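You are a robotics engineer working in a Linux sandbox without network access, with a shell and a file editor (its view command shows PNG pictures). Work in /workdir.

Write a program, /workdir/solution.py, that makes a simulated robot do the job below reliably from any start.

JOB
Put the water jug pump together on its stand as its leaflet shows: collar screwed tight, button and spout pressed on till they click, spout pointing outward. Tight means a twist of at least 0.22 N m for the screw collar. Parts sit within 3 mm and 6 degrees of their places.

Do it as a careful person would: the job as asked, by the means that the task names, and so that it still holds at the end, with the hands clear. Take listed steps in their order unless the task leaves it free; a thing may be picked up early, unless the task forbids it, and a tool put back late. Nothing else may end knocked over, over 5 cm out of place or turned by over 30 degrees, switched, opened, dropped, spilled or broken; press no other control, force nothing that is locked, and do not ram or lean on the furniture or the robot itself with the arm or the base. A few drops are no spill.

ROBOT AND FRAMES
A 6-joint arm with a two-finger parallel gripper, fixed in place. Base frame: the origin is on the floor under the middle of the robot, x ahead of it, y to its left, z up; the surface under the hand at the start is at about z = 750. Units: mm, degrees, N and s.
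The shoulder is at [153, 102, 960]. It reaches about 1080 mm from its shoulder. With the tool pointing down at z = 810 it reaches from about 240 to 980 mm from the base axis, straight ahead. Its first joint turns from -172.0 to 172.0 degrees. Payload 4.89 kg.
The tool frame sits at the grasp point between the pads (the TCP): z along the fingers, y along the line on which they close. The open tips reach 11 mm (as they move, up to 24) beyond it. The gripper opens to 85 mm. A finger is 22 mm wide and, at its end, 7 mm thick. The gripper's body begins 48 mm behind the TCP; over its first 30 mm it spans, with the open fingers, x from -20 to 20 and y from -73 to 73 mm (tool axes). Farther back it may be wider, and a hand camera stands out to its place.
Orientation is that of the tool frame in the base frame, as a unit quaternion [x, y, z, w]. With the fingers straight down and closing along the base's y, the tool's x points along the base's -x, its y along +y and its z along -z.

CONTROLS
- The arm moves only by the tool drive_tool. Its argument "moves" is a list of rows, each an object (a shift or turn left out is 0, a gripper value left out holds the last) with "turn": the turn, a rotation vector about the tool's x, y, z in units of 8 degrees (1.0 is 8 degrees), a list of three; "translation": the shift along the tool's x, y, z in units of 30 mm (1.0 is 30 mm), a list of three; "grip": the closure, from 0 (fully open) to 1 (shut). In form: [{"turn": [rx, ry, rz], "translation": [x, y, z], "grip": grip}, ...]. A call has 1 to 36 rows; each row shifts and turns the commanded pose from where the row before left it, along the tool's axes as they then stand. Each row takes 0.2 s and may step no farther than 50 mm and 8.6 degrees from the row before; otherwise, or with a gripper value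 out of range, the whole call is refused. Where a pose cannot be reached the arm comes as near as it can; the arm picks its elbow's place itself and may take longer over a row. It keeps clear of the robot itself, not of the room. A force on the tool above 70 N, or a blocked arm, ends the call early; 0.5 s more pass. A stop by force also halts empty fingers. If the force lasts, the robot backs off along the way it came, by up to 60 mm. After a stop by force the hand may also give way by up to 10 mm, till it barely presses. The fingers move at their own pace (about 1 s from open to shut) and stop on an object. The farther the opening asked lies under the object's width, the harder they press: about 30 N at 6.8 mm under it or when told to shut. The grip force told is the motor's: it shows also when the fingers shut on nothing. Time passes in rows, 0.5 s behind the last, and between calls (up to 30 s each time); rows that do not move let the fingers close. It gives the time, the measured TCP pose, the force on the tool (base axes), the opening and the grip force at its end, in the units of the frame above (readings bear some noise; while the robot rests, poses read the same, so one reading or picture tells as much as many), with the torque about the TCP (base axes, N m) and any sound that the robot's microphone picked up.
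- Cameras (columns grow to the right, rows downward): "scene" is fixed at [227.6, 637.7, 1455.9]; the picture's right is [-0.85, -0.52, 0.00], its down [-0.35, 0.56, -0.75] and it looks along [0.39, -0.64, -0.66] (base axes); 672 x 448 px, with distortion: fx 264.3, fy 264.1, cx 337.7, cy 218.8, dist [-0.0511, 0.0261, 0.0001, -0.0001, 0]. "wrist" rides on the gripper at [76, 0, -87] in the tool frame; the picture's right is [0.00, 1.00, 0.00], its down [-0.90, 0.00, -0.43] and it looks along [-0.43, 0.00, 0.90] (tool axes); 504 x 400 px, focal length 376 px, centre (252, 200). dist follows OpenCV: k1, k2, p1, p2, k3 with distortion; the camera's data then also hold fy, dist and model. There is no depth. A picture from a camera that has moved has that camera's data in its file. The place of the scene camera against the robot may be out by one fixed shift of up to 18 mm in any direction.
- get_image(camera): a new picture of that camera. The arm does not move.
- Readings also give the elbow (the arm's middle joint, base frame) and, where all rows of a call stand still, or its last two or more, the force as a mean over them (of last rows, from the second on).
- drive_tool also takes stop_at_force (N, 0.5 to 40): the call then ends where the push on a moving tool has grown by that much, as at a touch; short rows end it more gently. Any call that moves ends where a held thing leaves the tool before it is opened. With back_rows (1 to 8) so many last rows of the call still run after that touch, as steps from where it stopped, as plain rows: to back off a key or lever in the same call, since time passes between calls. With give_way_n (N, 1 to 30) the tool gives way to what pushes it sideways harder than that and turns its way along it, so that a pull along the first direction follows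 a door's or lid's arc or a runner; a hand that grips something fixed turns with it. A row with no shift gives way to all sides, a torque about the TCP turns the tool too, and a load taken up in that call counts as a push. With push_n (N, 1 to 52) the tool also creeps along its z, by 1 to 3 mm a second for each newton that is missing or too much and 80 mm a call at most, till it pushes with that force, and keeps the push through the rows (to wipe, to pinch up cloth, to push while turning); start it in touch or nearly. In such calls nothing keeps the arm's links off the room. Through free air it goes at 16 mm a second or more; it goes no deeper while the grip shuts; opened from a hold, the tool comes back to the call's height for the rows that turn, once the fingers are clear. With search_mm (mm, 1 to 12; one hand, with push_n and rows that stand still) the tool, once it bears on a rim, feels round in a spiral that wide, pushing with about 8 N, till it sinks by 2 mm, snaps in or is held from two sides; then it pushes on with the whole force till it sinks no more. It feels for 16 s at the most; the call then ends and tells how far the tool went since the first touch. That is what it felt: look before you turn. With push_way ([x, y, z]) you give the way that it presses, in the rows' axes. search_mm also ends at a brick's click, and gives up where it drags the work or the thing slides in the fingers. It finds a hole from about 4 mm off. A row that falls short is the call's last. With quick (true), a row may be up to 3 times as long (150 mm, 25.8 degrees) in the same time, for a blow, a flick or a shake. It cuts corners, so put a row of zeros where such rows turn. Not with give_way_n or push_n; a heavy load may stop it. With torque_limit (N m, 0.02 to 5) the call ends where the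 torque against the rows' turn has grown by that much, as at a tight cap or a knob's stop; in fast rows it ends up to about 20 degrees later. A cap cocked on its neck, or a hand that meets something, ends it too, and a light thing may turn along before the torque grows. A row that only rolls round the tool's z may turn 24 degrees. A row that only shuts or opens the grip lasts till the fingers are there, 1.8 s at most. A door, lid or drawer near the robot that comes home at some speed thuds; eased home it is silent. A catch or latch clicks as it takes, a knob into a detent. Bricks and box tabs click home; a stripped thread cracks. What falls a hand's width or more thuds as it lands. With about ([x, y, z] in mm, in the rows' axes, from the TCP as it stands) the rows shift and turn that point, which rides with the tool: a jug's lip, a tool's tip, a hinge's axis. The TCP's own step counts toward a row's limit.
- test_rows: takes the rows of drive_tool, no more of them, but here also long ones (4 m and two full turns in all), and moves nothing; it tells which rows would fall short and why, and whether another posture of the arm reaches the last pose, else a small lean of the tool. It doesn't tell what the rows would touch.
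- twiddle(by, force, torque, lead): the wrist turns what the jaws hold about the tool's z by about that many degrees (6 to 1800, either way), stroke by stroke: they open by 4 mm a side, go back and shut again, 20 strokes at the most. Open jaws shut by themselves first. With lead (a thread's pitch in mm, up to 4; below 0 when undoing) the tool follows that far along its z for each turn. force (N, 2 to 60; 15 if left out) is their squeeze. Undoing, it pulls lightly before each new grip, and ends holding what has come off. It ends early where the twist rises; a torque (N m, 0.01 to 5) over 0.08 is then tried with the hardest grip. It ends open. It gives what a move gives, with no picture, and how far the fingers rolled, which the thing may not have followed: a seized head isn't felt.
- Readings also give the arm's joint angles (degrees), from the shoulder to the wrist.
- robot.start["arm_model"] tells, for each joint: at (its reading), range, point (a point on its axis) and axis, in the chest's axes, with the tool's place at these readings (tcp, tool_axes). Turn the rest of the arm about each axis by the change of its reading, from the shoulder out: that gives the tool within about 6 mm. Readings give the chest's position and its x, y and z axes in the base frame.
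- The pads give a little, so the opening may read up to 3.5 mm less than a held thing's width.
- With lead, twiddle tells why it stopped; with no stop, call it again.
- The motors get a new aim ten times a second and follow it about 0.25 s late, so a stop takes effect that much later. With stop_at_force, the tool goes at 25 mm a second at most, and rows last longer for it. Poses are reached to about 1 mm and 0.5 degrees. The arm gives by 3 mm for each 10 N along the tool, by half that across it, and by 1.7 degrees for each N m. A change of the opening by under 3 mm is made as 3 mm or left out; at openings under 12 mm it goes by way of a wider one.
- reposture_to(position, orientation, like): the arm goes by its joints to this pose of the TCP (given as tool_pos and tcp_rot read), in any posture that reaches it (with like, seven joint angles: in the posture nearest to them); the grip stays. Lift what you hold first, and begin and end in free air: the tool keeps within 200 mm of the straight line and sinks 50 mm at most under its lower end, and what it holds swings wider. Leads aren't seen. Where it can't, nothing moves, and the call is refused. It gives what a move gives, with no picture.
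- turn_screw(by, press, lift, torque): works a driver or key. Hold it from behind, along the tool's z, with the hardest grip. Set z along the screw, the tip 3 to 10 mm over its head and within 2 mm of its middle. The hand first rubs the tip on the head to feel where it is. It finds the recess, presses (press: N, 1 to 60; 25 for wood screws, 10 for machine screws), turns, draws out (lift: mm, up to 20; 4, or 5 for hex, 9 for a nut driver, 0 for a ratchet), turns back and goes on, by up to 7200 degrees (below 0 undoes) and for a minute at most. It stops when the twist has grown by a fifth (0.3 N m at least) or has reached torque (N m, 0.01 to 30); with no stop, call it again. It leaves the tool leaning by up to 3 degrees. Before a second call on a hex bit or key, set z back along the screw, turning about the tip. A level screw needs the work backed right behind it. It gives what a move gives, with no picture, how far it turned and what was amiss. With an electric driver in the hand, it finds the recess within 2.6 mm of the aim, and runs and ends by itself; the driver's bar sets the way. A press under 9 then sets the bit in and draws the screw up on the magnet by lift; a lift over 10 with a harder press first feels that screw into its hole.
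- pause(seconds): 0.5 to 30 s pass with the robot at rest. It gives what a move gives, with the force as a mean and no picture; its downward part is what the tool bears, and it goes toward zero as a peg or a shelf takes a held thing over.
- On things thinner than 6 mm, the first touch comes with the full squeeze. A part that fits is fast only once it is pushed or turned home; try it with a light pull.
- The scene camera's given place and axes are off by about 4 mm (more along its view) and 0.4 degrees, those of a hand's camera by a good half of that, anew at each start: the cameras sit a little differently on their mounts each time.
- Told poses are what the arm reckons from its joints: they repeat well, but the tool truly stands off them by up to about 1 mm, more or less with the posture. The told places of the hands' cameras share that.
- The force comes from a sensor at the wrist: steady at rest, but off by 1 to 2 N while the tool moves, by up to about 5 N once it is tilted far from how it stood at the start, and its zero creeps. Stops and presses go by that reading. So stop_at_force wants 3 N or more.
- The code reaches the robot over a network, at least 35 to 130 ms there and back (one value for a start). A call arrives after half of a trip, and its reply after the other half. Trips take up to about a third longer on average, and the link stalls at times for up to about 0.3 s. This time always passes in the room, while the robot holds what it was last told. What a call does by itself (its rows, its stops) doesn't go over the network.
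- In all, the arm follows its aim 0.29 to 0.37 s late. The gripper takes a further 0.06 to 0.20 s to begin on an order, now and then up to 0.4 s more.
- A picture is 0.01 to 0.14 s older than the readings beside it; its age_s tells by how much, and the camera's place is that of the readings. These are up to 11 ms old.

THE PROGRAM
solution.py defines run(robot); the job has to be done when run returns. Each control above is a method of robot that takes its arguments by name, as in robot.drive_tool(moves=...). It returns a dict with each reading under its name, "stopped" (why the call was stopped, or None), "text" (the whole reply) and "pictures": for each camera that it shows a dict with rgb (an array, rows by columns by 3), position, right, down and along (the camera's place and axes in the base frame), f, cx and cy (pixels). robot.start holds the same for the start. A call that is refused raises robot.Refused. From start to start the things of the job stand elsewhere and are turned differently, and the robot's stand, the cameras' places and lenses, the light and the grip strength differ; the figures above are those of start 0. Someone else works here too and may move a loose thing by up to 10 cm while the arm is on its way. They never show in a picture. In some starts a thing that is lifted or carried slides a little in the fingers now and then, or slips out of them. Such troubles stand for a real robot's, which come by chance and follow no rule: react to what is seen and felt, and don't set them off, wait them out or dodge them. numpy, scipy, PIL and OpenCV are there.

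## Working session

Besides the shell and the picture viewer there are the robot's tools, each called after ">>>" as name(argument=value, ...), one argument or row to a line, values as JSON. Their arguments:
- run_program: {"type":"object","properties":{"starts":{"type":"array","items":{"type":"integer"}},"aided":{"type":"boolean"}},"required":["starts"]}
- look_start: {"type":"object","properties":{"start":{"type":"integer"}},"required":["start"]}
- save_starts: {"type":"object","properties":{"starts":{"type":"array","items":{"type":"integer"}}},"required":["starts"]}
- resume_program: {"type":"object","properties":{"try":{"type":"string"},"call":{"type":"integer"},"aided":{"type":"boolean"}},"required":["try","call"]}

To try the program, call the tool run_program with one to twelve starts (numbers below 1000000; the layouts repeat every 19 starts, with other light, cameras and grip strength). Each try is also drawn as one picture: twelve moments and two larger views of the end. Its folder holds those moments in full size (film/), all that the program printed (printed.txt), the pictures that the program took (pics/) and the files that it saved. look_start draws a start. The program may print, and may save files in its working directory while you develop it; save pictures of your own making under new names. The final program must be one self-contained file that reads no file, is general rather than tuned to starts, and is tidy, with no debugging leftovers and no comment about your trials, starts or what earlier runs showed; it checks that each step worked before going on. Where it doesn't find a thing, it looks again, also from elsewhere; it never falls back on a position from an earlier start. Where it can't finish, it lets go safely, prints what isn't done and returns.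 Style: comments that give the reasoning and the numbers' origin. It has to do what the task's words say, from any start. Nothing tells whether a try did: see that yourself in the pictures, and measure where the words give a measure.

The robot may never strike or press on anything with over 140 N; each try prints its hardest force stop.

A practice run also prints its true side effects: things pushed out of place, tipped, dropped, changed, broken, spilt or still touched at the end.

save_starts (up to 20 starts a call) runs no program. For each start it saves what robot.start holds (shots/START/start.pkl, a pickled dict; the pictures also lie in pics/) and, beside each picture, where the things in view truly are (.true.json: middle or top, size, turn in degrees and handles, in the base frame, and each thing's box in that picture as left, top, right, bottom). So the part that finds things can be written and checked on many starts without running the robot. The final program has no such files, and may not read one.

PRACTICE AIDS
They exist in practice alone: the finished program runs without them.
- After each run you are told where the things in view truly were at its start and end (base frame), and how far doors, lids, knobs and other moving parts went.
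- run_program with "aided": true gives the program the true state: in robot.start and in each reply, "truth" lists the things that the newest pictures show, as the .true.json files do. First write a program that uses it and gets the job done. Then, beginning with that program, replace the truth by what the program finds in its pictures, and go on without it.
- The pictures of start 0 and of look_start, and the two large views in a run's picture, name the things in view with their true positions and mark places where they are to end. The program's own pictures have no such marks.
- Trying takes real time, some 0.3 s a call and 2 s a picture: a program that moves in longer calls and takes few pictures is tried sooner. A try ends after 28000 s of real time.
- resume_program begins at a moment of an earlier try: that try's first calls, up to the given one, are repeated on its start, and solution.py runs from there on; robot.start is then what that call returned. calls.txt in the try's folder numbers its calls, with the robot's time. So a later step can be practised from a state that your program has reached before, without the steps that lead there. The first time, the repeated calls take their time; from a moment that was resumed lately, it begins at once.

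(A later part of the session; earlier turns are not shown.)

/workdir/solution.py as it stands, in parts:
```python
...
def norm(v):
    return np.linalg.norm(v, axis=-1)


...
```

>>> run_program(
  starts=[206,207,208,209,210,211,212,213,214,215,216,217],
)

```text
start 206: the program ran to its end; ended at 858 s after 469 calls; force stops 0; side effects: none; picture: runs/047_start206/film.png
truly, at the start (base frame, mm): pump stand middle [629.0, -81.0, 790.0], turned -92.0 degrees; neck bung middle [461.0, 75.0, 758.0], turned 88.0 degrees; pump body middle [469.0, -49.0, 778.0], turned 23.0 degrees; riser tube middle [702.0, 49.0, 792.0], turned -141.0 degrees; valve ring middle [613.0, 333.0, 757.0], turned -54.0 degrees; pump spring middle [712.0, 227.0, 790.0], turned 136.0 degrees; pump bellows middle [672.0, -506.0, 782.0], turned -142.0 degrees; screw collar middle [491.0, -224.0, 764.0], turned -129.0 degrees; press button middle [693.0, -256.0, 767.0], turned 69.0 degrees; pump spout middle [670.0, -349.0, 808.0], turned -90.0 degrees; spout board middle [615.0, -315.0, 764.0], turned -90.0 degrees
truly, at the end (base frame, mm): pump stand middle [629.0, -81.0, 790.0], turned -92.0 degrees; pump body middle [629.0, -87.0, 821.0], turned -91.0 degrees; pump bellows middle [629.0, -67.0, 876.0], turned -112.0 degrees; screw collar middle [629.0, -66.0, 847.0], turned 45.0 degrees; press button middle [629.0, -67.0, 908.0], turned 99.0 degrees; pump spout middle [627.0, -163.0, 866.0], turned -92.0 degrees; pump leaflet middle [848.0, -69.0, 883.0], turned -92.0 degrees; pump parts board middle [624.0, 141.0, 770.0], turned -86.0 degrees; spout board middle [615.0, -315.0, 764.0], turned -90.0 degrees
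Trying again: the pump body slipped out of the fingers
The pump is together.

start 207: the program ran to its end; ended at 739 s after 403 calls; force stops 0; side effects: none; picture: runs/047_start207/film.png
truly, at the start (base frame, mm): pump stand middle [725.0, -5.0, 790.0], turned -90.0 degrees; neck bung middle [757.0, 180.0, 766.0], turned 14.0 degrees; pump body middle [602.0, 318.0, 783.0], turned -139.0 degrees; riser tube middle [788.0, 291.0, 792.0], turned -143.0 degrees; valve ring middle [737.0, 343.0, 757.0], turned 35.0 degrees; pump spring middle [565.0, 151.0, 782.0], turned 68.0 degrees; pump bellows middle [676.0, -358.0, 790.0], turned 2.0 degrees; screw collar middle [665.0, -178.0, 765.0], turned -21.0 degrees; press button middle [555.0, -334.0, 759.0], turned 145.0 degrees; pump spout middle [783.0, -325.0, 808.0], turned -90.0 degrees; spout board middle [727.0, -291.0, 764.0], turned -90.0 degrees
truly, at the end (base frame, mm): pump stand middle [725.0, -5.0, 790.0], turned -90.0 degrees; pump body middle [725.0, -11.0, 821.0], turned -91.0 degrees; pump bellows middle [726.0, 9.0, 876.0], turned 30.0 degrees; screw collar middle [726.0, 9.0, 847.0], turned -133.0 degrees; press button middle [726.0, 9.0, 908.0], turned -171.0 degrees; pump spout middle [723.0, -87.0, 866.0], turned -92.0 degrees; pump parts board middle [715.0, 215.0, 770.0], turned -90.0 degrees; pump leaflet middle [965.0, -22.0, 883.0], turned -91.0 degrees
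The pump is together.

start 208: the program ran to its end; ended at 740 s after 419 calls; force stops 0; side effects: none; picture: runs/047_start208/film.png
truly, at the start (base frame, mm): pump stand middle [606.0, 75.0, 790.0], turned -92.0 degrees; neck bung middle [741.0, 452.0, 758.0], turned 156.0 degrees; pump body middle [669.0, 328.0, 786.0], turned -5.0 degrees; riser tube middle [366.0, 260.0, 784.0], turned 101.0 degrees; valve ring middle [525.0, 223.0, 761.0], turned 98.0 degrees; pump spring middle [728.0, 147.0, 782.0], turned 75.0 degrees; pump bellows middle [757.0, -66.0, 782.0], turned 107.0 degrees; screw collar middle [607.0, -211.0, 768.0], turned -65.0 degrees; press button middle [468.0, -330.0, 759.0], turned 38.0 degrees; pump spout middle [670.0, -199.0, 808.0], turned -90.0 degrees; spout board middle [615.0, -165.0, 764.0], turned -90.0 degrees; pump leaflet middle [867.0, 73.0, 883.0], turned -89.0 degrees
truly, at the end (base frame, mm): pump stand middle [606.0, 75.0, 790.0], turned -92.0 degrees; pump body middle [606.0, 70.0, 821.0], turned -91.0 degrees; pump bellows middle [606.0, 91.0, 876.0], turned 91.0 degrees; screw collar middle [607.0, 91.0, 847.0], turned 124.0 degrees; press button middle [606.0, 91.0, 908.0], turned 84.0 degrees; pump spout middle [605.0, -6.0, 866.0], turned -92.0 degrees; pump leaflet middle [867.0, 73.0, 883.0], turned -89.0 degrees; pump parts board middle [629.0, 309.0, 770.0], turned -87.0 degrees; spout board middle [615.0, -165.0, 764.0], turned -90.0 degrees
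The pump is together.

start 209: the program ran to its end; ended at 898 s after 511 calls; force stops 0; side effects: none; picture: runs/047_start209/film.png
truly, at the start (base frame, mm): pump stand middle [641.0, -75.0, 790.0], turned -71.0 degrees; neck bung middle [615.0, 273.0, 762.0], turned 123.0 degrees; pump body middle [733.0, 245.0, 787.0], turned 148.0 degrees; riser tube middle [626.0, 349.0, 784.0], turned -124.0 degrees; valve ring middle [563.0, 118.0, 765.0], turned -31.0 degrees; pump spring middle [478.0, 191.0, 782.0], turned -27.0 degrees; pump bellows middle [587.0, -401.0, 790.0], turned 161.0 degrees; screw collar middle [745.0, -361.0, 766.0], turned -79.0 degrees; press button middle [468.0, -260.0, 759.0], turned -175.0 degrees; pump spout middle [688.0, -345.0, 808.0], turned -85.0 degrees; pump parts board middle [636.0, 159.0, 770.0], turned -90.0 degrees; pump leaflet middle [875.0, -61.0, 883.0], turned -92.0 degrees
truly, at the end (base frame, mm): pump stand middle [641.0, -75.0, 790.0], turned -71.0 degrees; pump body middle [643.0, -81.0, 821.0], turned -71.0 degrees; pump bellows middle [636.0, -61.0, 876.0], turned -169.0 degrees; screw collar middle [637.0, -61.0, 847.0], turned 82.0 degrees; press button middle [636.0, -61.0, 908.0], turned -145.0 degrees; pump spout middle [668.0, -153.0, 866.0], turned -71.0 degrees; pump leaflet middle [875.0, -61.0, 883.0], turned -92.0 degrees; pump parts board middle [636.0, 159.0, 770.0], turned -90.0 degrees
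Trying again: the pump spout slipped out of the fingers
Trying again: the pump spout slipped out of the fingers
The pump is together.

start 210: the program ran to its end; ended at 778 s after 438 calls; force stops 0; side effects: none; picture: runs/047_start210/film.png
truly, at the start (base frame, mm): pump stand middle [686.0, 79.0, 790.0], turned -98.0 degrees; neck bung middle [527.0, 85.0, 758.0], turned 107.0 degrees; pump body middle [650.0, 384.0, 786.0], turned 101.0 degrees; riser tube middle [555.0, 217.0, 784.0], turned 100.0 degrees; valve ring middle [497.0, 237.0, 757.0], turned 24.0 degrees; pump spring middle [895.0, 406.0, 782.0], turned 128.0 degrees; pump bellows middle [483.0, -38.0, 782.0], turned 11.0 degrees; screw collar middle [651.0, -294.0, 764.0], turned 93.0 degrees; press button middle [891.0, -312.0, 759.0], turned -65.0 degrees; pump spout middle [712.0, -207.0, 808.0], turned -93.0 degrees; spout board middle [659.0, -170.0, 764.0], turned -93.0 degrees; pump leaflet middle [893.0, 69.0, 883.0], turned -90.0 degrees
truly, at the end (base frame, mm): pump stand middle [686.0, 79.0, 790.0], turned -98.0 degrees; pump body middle [685.0, 73.0, 821.0], turned -98.0 degrees; pump bellows middle [688.0, 93.0, 876.0], turned 24.0 degrees; screw collar middle [688.0, 93.0, 847.0], turned -2.0 degrees; press button middle [688.0, 93.0, 908.0], turned -37.0 degrees; pump spout middle [675.0, -3.0, 866.0], turned -98.0 degrees; pump leaflet middle [893.0, 69.0, 883.0], turned -90.0 degrees; pump parts board middle [665.0, 315.0, 770.0], turned -90.0 degrees; spout board middle [658.0, -170.0, 764.0], turned -93.0 degrees
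Trying again: the fingers did not close on the neck bung
The pump is together.

start 211: the program ran to its end; ended at 788 s after 437 calls; force stops 0; side effects: none; picture: runs/047_start211/film.png
truly, at the start (base frame, mm): pump stand middle [700.0, -170.0, 790.0], turned -95.0 degrees; neck bung middle [537.0, -13.0, 758.0], turned -179.0 degrees; pump body middle [612.0, 182.0, 780.0], turned 160.0 degrees; riser tube middle [824.0, 207.0, 784.0], turned -16.0 degrees; valve ring middle [746.0, 155.0, 765.0], turned -24.0 degrees; pump spring middle [821.0, 39.0, 790.0], turned -46.0 degrees; pump bellows middle [678.0, -424.0, 790.0], turned -154.0 degrees; screw collar middle [544.0, -425.0, 760.0], turned -173.0 degrees; press button middle [674.0, -514.0, 767.0], turned -15.0 degrees; pump spout middle [770.0, -449.0, 808.0], turned -90.0 degrees; pump parts board middle [724.0, 75.0, 770.0], turned -91.0 degrees
truly, at the end (base frame, mm): pump stand middle [700.0, -170.0, 790.0], turned -95.0 degrees; pump body middle [699.0, -177.0, 821.0], turned -95.0 degrees; pump bellows middle [701.0, -156.0, 876.0], turned -123.0 degrees; screw collar middle [701.0, -156.0, 847.0], turned 32.0 degrees; press button middle [701.0, -156.0, 908.0], turned 16.0 degrees; pump spout middle [693.0, -253.0, 866.0], turned -95.0 degrees; pump parts board middle [724.0, 75.0, 770.0], turned -91.0 degrees; pump leaflet middle [967.0, -185.0, 883.0], turned -93.0 degrees
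The pump is together.

start 212: the program ran to its end; ended at 721 s after 407 calls; force stops 0; side effects: none; picture: runs/047_start212/film.png
truly, at the start (base frame, mm): pump stand middle [650.0, 76.0, 790.0], turned -87.0 degrees; neck bung middle [510.0, 392.0, 764.0], turned -143.0 degrees; pump body middle [478.0, 281.0, 778.0], turned 7.0 degrees; riser tube middle [812.0, 358.0, 784.0], turned -99.0 degrees; valve ring middle [660.0, 280.0, 765.0], turned 14.0 degrees; pump spring middle [497.0, 65.0, 782.0], turned -138.0 degrees; pump bellows middle [466.0, 142.0, 782.0], turned 23.0 degrees; screw collar middle [529.0, -267.0, 765.0], turned -29.0 degrees; press button middle [440.0, -76.0, 759.0], turned 62.0 degrees; pump spout middle [676.0, -211.0, 808.0], turned -92.0 degrees; pump leaflet middle [857.0, 67.0, 883.0], turned -87.0 degrees; spout board middle [622.0, -174.0, 764.0], turned -92.0 degrees; pump parts board middle [615.0, 315.0, 770.0], turned -90.0 degrees
truly, at the end (base frame, mm): pump stand middle [650.0, 76.0, 790.0], turned -87.0 degrees; pump body middle [650.0, 69.0, 821.0], turned -86.0 degrees; pump bellows middle [649.0, 90.0, 876.0], turned 10.0 degrees; screw collar middle [649.0, 90.0, 847.0], turned -62.0 degrees; press button middle [649.0, 90.0, 908.0], turned 78.0 degrees; pump spout middle [655.0, -7.0, 866.0], turned -86.0 degrees; pump leaflet middle [857.0, 67.0, 883.0], turned -87.0 degrees; pump parts board middle [615.0, 315.0, 770.0], turned -90.0 degrees; spout board middle [622.0, -175.0, 764.0], turned -92.0 degrees
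The pump is together.

start 213: the program ran to its end; ended at 687 s after 392 calls; force stops 0; side effects: none; picture: runs/047_start213/film.png
truly, at the start (base frame, mm): pump stand middle [694.0, -214.0, 790.0], turned -88.0 degrees; neck bung middle [736.0, 156.0, 758.0], turned -77.0 degrees; pump body middle [529.0, 9.0, 781.0], turned -129.0 degrees; riser tube middle [678.0, -30.0, 792.0], turned 106.0 degrees; valve ring middle [920.0, 41.0, 757.0], turned -105.0 degrees; pump spring middle [508.0, -131.0, 782.0], turned -60.0 degrees; pump bellows middle [548.0, -224.0, 782.0], turned 7.0 degrees; screw collar middle [571.0, -661.0, 760.0], turned 96.0 degrees; press button middle [527.0, -455.0, 759.0], turned -165.0 degrees; pump spout middle [738.0, -470.0, 808.0], turned -88.0 degrees; spout board middle [682.0, -437.0, 764.0], turned -88.0 degrees
truly, at the end (base frame, mm): pump stand middle [694.0, -214.0, 790.0], turned -88.0 degrees; pump body middle [694.0, -219.0, 821.0], turned -87.0 degrees; pump bellows middle [693.0, -198.0, 876.0], turned 24.0 degrees; screw collar middle [693.0, -198.0, 847.0], turned -41.0 degrees; press button middle [693.0, -198.0, 908.0], turned -134.0 degrees; pump spout middle [697.0, -295.0, 866.0], turned -88.0 degrees; pump parts board middle [665.0, 15.0, 770.0], turned -90.0 degrees; pump leaflet middle [914.0, -219.0, 883.0], turned -89.0 degrees
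The pump is together.

start 214: the program ran to its end; ended at 775 s after 427 calls; force stops 0; side effects: none; picture: runs/047_start214/film.png
truly, at the start (base frame, mm): pump stand middle [675.0, 45.0, 790.0], turned -90.0 degrees; neck bung middle [718.0, 422.0, 758.0], turned 91.0 degrees; pump body middle [557.0, 233.0, 786.0], turned -174.0 degrees; riser tube middle [558.0, 134.0, 784.0], turned 167.0 degrees; valve ring middle [799.0, 284.0, 757.0], turned -2.0 degrees; pump spring middle [887.0, 325.0, 782.0], turned 142.0 degrees; pump bellows middle [585.0, -285.0, 790.0], turned -16.0 degrees; screw collar middle [541.0, -33.0, 760.0], turned -117.0 degrees; press button middle [851.0, -281.0, 759.0], turned 166.0 degrees; pump spout middle [735.0, -282.0, 808.0], turned -95.0 degrees; spout board middle [683.0, -243.0, 764.0], turned -95.0 degrees
truly, at the end (base frame, mm): pump stand middle [675.0, 45.0, 790.0], turned -90.0 degrees; pump body middle [675.0, 39.0, 821.0], turned -90.0 degrees; pump bellows middle [674.0, 60.0, 876.0], turned 12.0 degrees; screw collar middle [675.0, 60.0, 847.0], turned 72.0 degrees; press button middle [674.0, 60.0, 908.0], turned -163.0 degrees; pump spout middle [675.0, -37.0, 866.0], turned -90.0 degrees; pump parts board middle [665.0, 265.0, 770.0], turned -90.0 degrees; pump leaflet middle [915.0, 14.0, 883.0], turned -87.0 degrees
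The pump is together.

start 215: the program ran to its end; ended at 861 s after 489 calls; force stops 0; side effects: none; picture: runs/047_start215/film.png
truly, at the start (base frame, mm): pump stand middle [742.0, 70.0, 790.0], turned -103.0 degrees; neck bung middle [747.0, 303.0, 766.0], turned -78.0 degrees; pump body middle [644.0, 314.0, 786.0], turned -73.0 degrees; riser tube middle [873.0, 476.0, 784.0], turned -48.0 degrees; valve ring middle [757.0, 219.0, 765.0], turned -38.0 degrees; pump spring middle [937.0, 366.0, 782.0], turned 39.0 degrees; pump bellows middle [815.0, -125.0, 790.0], turned -19.0 degrees; screw collar middle [681.0, -150.0, 768.0], turned -2.0 degrees; press button middle [545.0, -190.0, 759.0], turned 25.0 degrees; pump spout middle [772.0, -216.0, 808.0], turned -90.0 degrees
truly, at the end (base frame, mm): pump stand middle [742.0, 70.0, 790.0], turned -103.0 degrees; pump body middle [740.0, 64.0, 821.0], turned -103.0 degrees; pump bellows middle [745.0, 84.0, 876.0], turned -16.0 degrees; screw collar middle [745.0, 84.0, 847.0], turned -157.0 degrees; press button middle [745.0, 84.0, 908.0], turned 56.0 degrees; pump spout middle [723.0, -10.0, 866.0], turned -104.0 degrees; pump leaflet middle [974.0, 65.0, 883.0], turned -90.0 degrees; pump parts board middle [715.0, 315.0, 770.0], turned -90.0 degrees; spout board middle [717.0, -181.0, 764.0], turned -90.0 degrees
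The pump is together.

start 216: the program ran to its end; ended at 727 s after 396 calls; force stops 0; side effects: none; picture: runs/047_start216/film.png
truly, at the start (base frame, mm): pump stand middle [731.0, 333.0, 790.0], turned -37.0 degrees; neck bung middle [503.0, 253.0, 758.0], turned 140.0 degrees; pump body middle [401.0, 464.0, 783.0], turned -61.0 degrees; riser tube middle [493.0, 666.0, 784.0], turned 103.0 degrees; valve ring middle [414.0, 573.0, 757.0], turned 60.0 degrees; pump spring middle [548.0, 523.0, 790.0], turned -59.0 degrees; pump bellows middle [815.0, 75.0, 790.0], turned -155.0 degrees; screw collar middle [744.0, 116.0, 764.0], turned -55.0 degrees; press button middle [604.0, 236.0, 759.0], turned -146.0 degrees; pump spout middle [961.0, 149.0, 808.0], turned -40.0 degrees; pump parts board middle [549.0, 478.0, 770.0], turned -49.0 degrees; pump leaflet middle [845.0, 503.0, 883.0], turned -45.0 degrees
truly, at the end (base frame, mm): pump stand middle [731.0, 333.0, 790.0], turned -37.0 degrees; pump body middle [736.0, 330.0, 821.0], turned -37.0 degrees; pump bellows middle [719.0, 342.0, 876.0], turned -127.0 degrees; screw collar middle [719.0, 342.0, 847.0], turned 135.0 degrees; press button middle [719.0, 342.0, 908.0], turned -131.0 degrees; pump spout middle [796.0, 283.0, 866.0], turned -38.0 degrees; pump leaflet middle [845.0, 503.0, 883.0], turned -45.0 degrees; pump parts board middle [549.0, 478.0, 770.0], turned -49.0 degrees
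The pump is together.

start 217: the program ran to its end; ended at 711 s after 400 calls; force stops 0; side effects: none; picture: runs/047_start217/film.png
truly, at the start (base frame, mm): pump stand middle [631.0, -27.0, 790.0], turned -96.0 degrees; neck bung middle [420.0, 189.0, 758.0], turned 9.0 degrees; pump body middle [662.0, 171.0, 786.0], turned 62.0 degrees; riser tube middle [664.0, 301.0, 792.0], turned 39.0 degrees; valve ring middle [549.0, 337.0, 757.0], turned 65.0 degrees; pump spring middle [514.0, 32.0, 782.0], turned -11.0 degrees; pump bellows middle [672.0, -199.0, 790.0], turned 85.0 degrees; screw collar middle [462.0, -265.0, 760.0], turned 167.0 degrees; press button middle [616.0, -325.0, 767.0], turned 73.0 degrees; pump spout middle [691.0, -314.0, 808.0], turned -93.0 degrees; spout board middle [637.0, -277.0, 764.0], turned -93.0 degrees
truly, at the end (base frame, mm): pump stand middle [631.0, -27.0, 790.0], turned -96.0 degrees; pump body middle [631.0, -33.0, 821.0], turned -95.0 degrees; pump bellows middle [633.0, -12.0, 876.0], turned 104.0 degrees; screw collar middle [633.0, -12.0, 847.0], turned 14.0 degrees; press button middle [633.0, -12.0, 908.0], turned 89.0 degrees; pump spout middle [624.0, -109.0, 866.0], turned -95.0 degrees; pump leaflet middle [878.0, 3.0, 883.0], turned -91.0 degrees; pump parts board middle [629.0, 204.0, 770.0], turned -89.0 degrees
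The pump is together.
```

```bash
cd /workdir && md5sum solution.py && python3 - <<'E'
import numpy as np
# stand x,y,yaw | body x,y,yaw | bellows | collar | button | spout x,y,yaw  (true end places as told)
D={206:(629,-81,-92,629,-87,-91,629,-67,629,-66,629,-67,627,-163,-92),
207:(725,-5,-90,725,-11,-91,726,9,726,9,726,9,723,-87,-92),
208:(606,75,-92,606,70,-91,606,91,607,91,606,91,605,-6,-92),
209:(641,-75,-71,643,-81,-71,636,-61,637,-61,636,-61,668,-153,-71),
210:(686,79,-98,685,73,-98,688,93,688,93,688,93,675,-3,-98),
211:(700,-170,-95,699,-177,-95,701,-156,701,-156,701,-156,693,-253,-95),
212:(650,76,-87,650,69,-86,649,90,649,90,649,90,655,-7,-86),
213:(694,-214,-88,694,-219,-87,693,-198,693,-198,693,-198,697,-295,-88),
214:(675,45,-90,675,39,-90,674,60,675,60,674,60,675,-37,-90),
215:(742,70,-103,740,64,-103,745,84,745,84,745,84,723,-10,-104),
216:(731,333,-37,736,330,-37,719,342,719,342,719,342,796,283,-38),
217:(631,-27,-96,631,-33,-95,633,-12,633,-12,633,-12,624,-109,-95)}
for k,d in D.items():
    d=np.array(d,float); u=np.array([np.cos(np.radians(d[2])),np.sin(np.radians(d[2]))]); e=lambda i,a: round(float(np.linalg.norm(d[i:i+2]-d[:2]-a*u)),1)
    print(k,'body',e(3,6),'bellows',e(6,-15),'collar',e(8,-15),'button',e(10,-15),'spout',e(12,82.3),'yaw',d[5]-d[2],d[14]-d[2])
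E
ls runs/047_start209/film | tail -3; python3 - <<'E'
import cv2,numpy as np
ims=[cv2.imread('/workdir/runs/047_start%d/film.png'%k)[600:,708:1212] for k in range(206,218)]
cv2.imwrite('/workdir/pics/ends.png',np.vstack([np.hstack(ims[i:i+4]) for i in (0,4,8)]))
E
```

```text
9d9b1eed2e0267b3d02678ab41c3527b  solution.py
206 body 0.2 bellows 1.1 collar 0.5 button 1.1 spout 0.9 yaw 1.0 0.0
207 body 0.0 bellows 1.4 collar 1.4 button 1.4 spout 2.0 yaw -1.0 -2.0
208 body 1.0 bellows 1.1 collar 1.1 button 1.1 spout 2.3 yaw 1.0 0.0
209 body 0.3 bellows 0.2 collar 0.9 button 0.2 spout 0.3 yaw 0.0 0.0
210 body 0.2 bellows 0.9 collar 0.9 button 0.9 spout 0.7 yaw 0.0 0.0
211 body 1.1 bellows 1.0 collar 1.0 button 1.0 spout 1.0 yaw 0.0 0.0
212 body 1.1 bellows 1.0 collar 1.0 button 1.0 spout 1.1 yaw 1.0 1.0
213 body 1.0 bellows 1.1 collar 1.1 button 1.1 spout 1.3 yaw 1.0 0.0
214 body 0.0 bellows 1.0 collar 0.0 button 1.0 spout 0.3 yaw 0.0 0.0
215 body 0.7 bellows 0.7 collar 0.7 button 0.7 spout 0.5 yaw 0.0 -1.0
216 body 0.6 bellows 0.0 collar 0.0 button 0.0 spout 0.9 yaw 0.0 -1.0
217 body 0.6 bellows 0.4 collar 0.4 button 0.4 spout 1.6 yaw 1.0 1.0
09_612s.png
10_843s.png
11_898s.png
```

View /workdir/pics/ends.png

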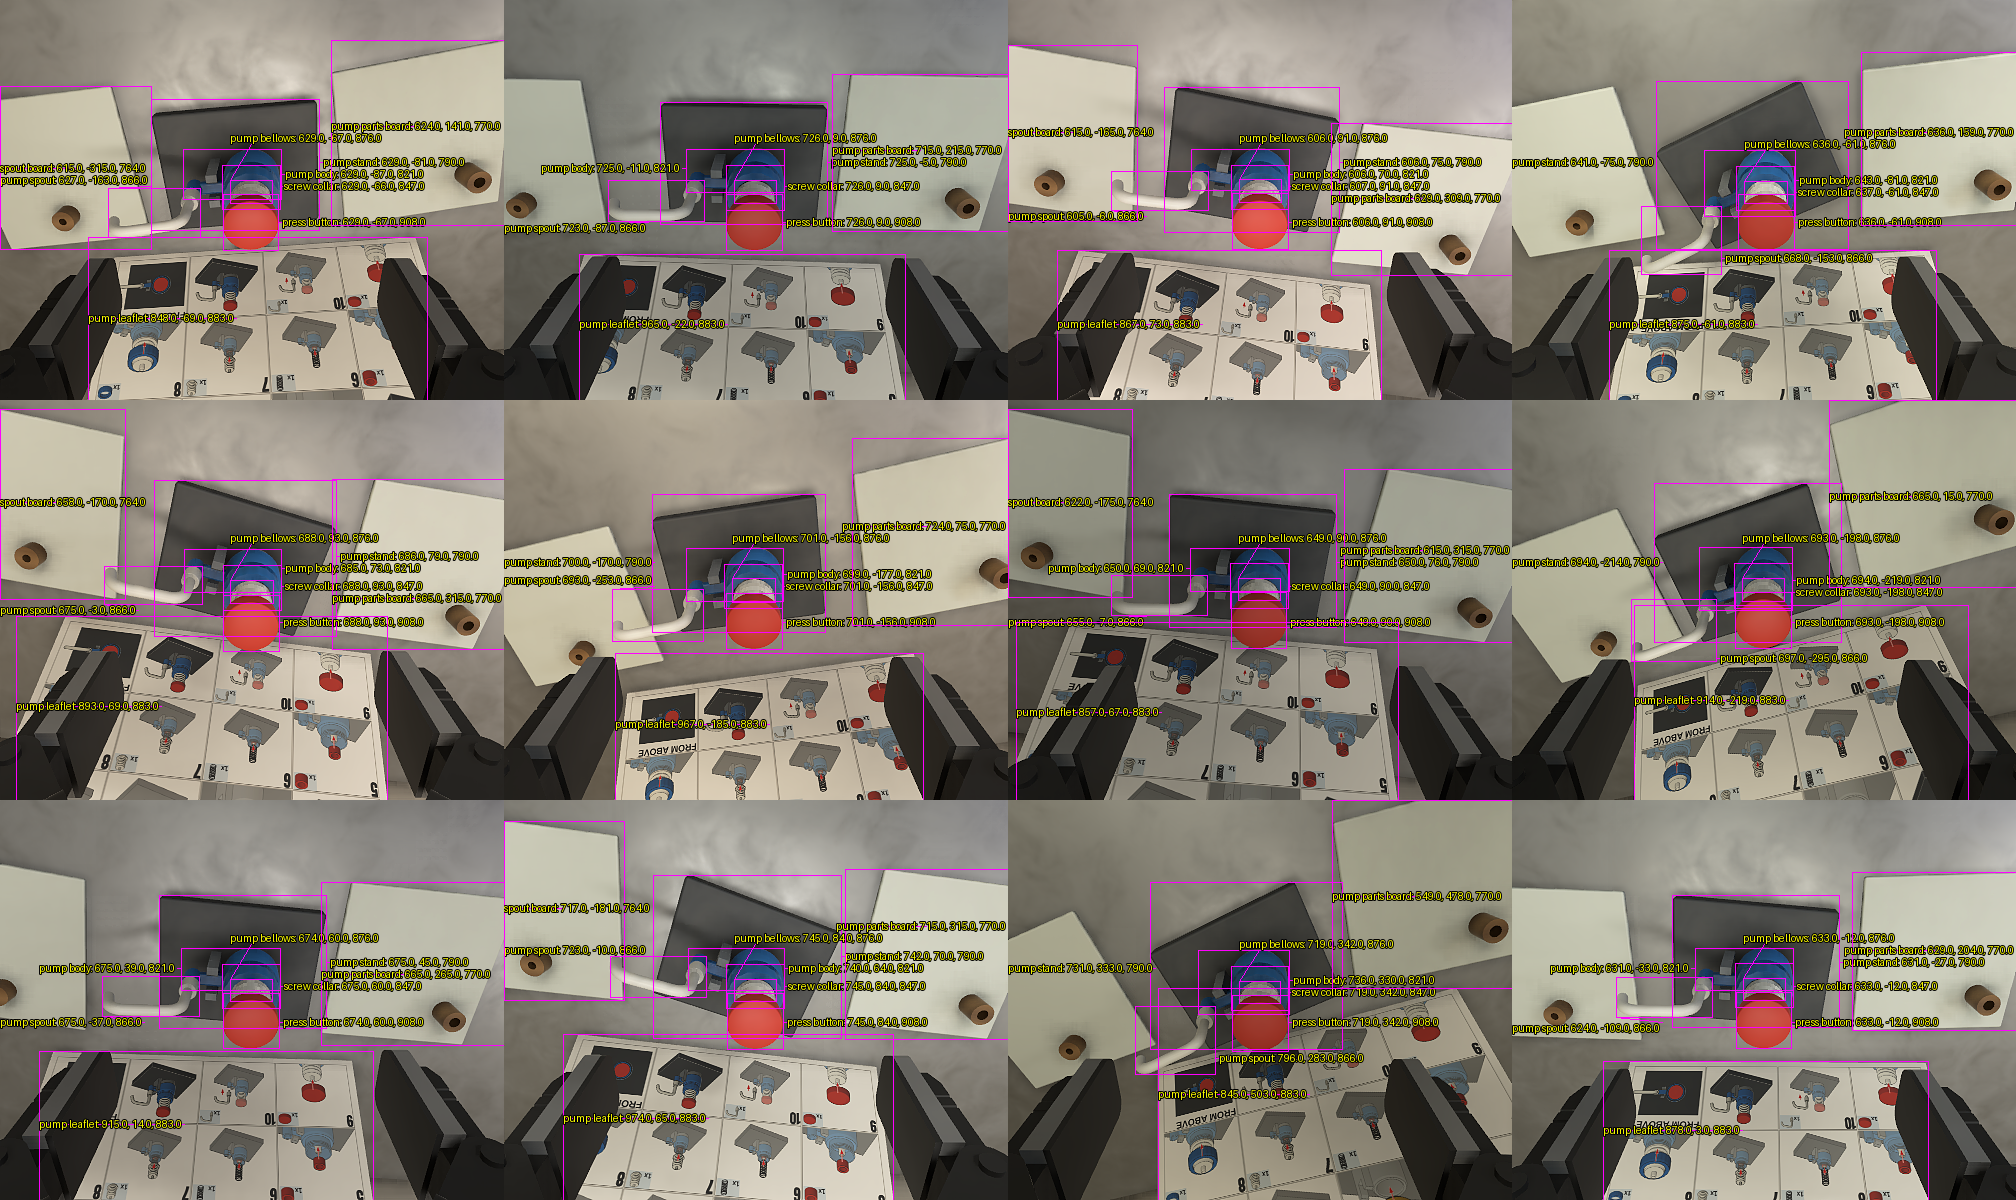

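View /workdir/runs/047_start209/film.png

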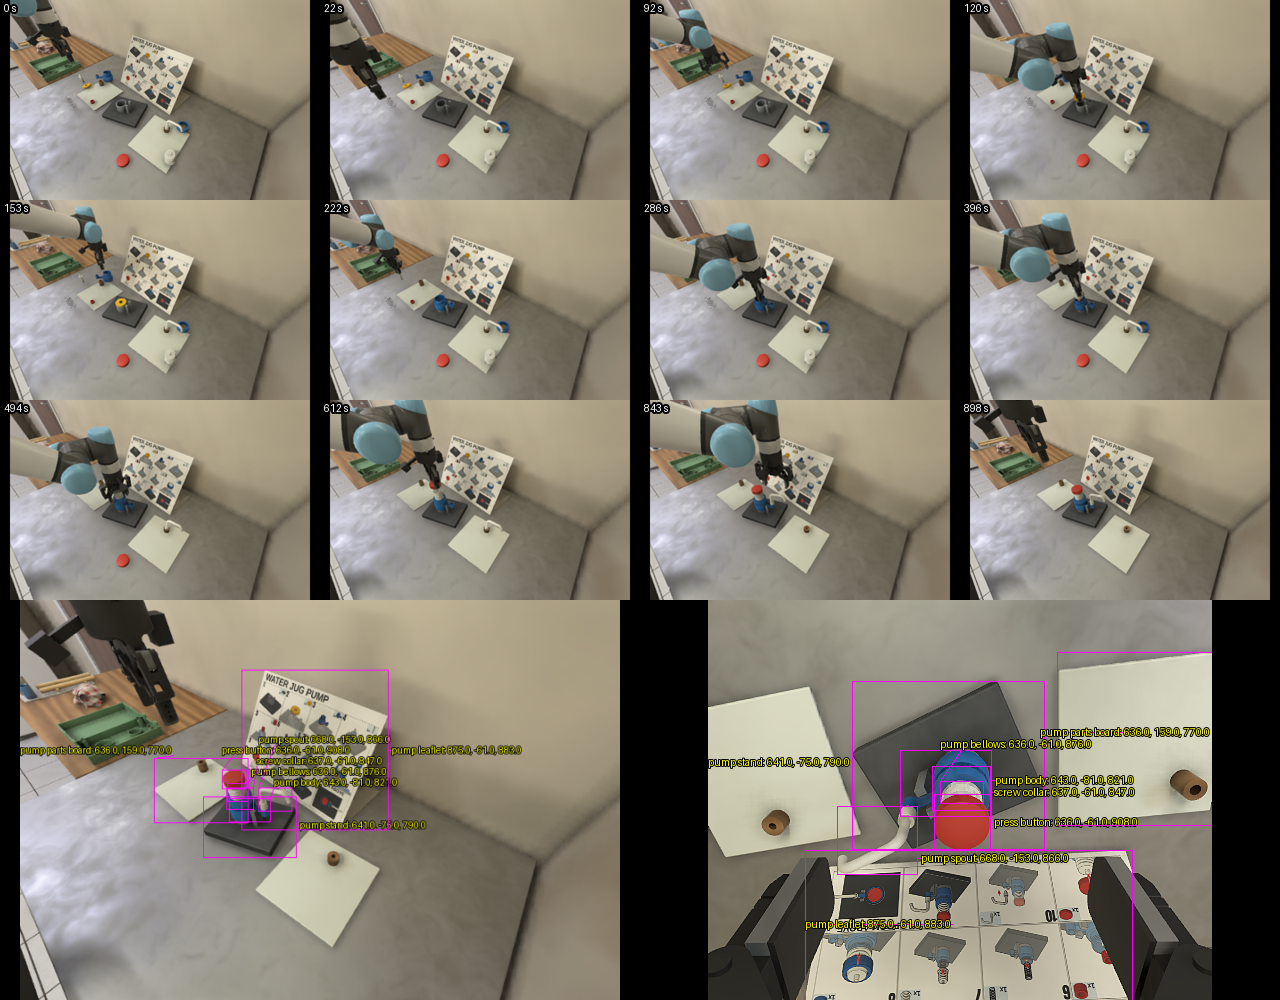

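```bash
cd /workdir && md5sum solution.py && wc -l solution.py && python3 -m py_compile solution.py && echo compiles && grep -nE "open\(|truth|pickle|imwrite|np\.load|np\.save" solution.py; ls; ls -d */ | tail -20
```

```text
9d9b1eed2e0267b3d02678ab41c3527b  solution.py
1832 solution.py
compiles
__pycache__
cache
dev
old
pics
runs
shots
solution.py
src
src_036
src_040
src_043
src_047
start0
tab.py
__pycache__/
cache/
dev/
old/
pics/
runs/
shots/
src/
src_036/
src_040/
src_043/
src_047/
start0/
```

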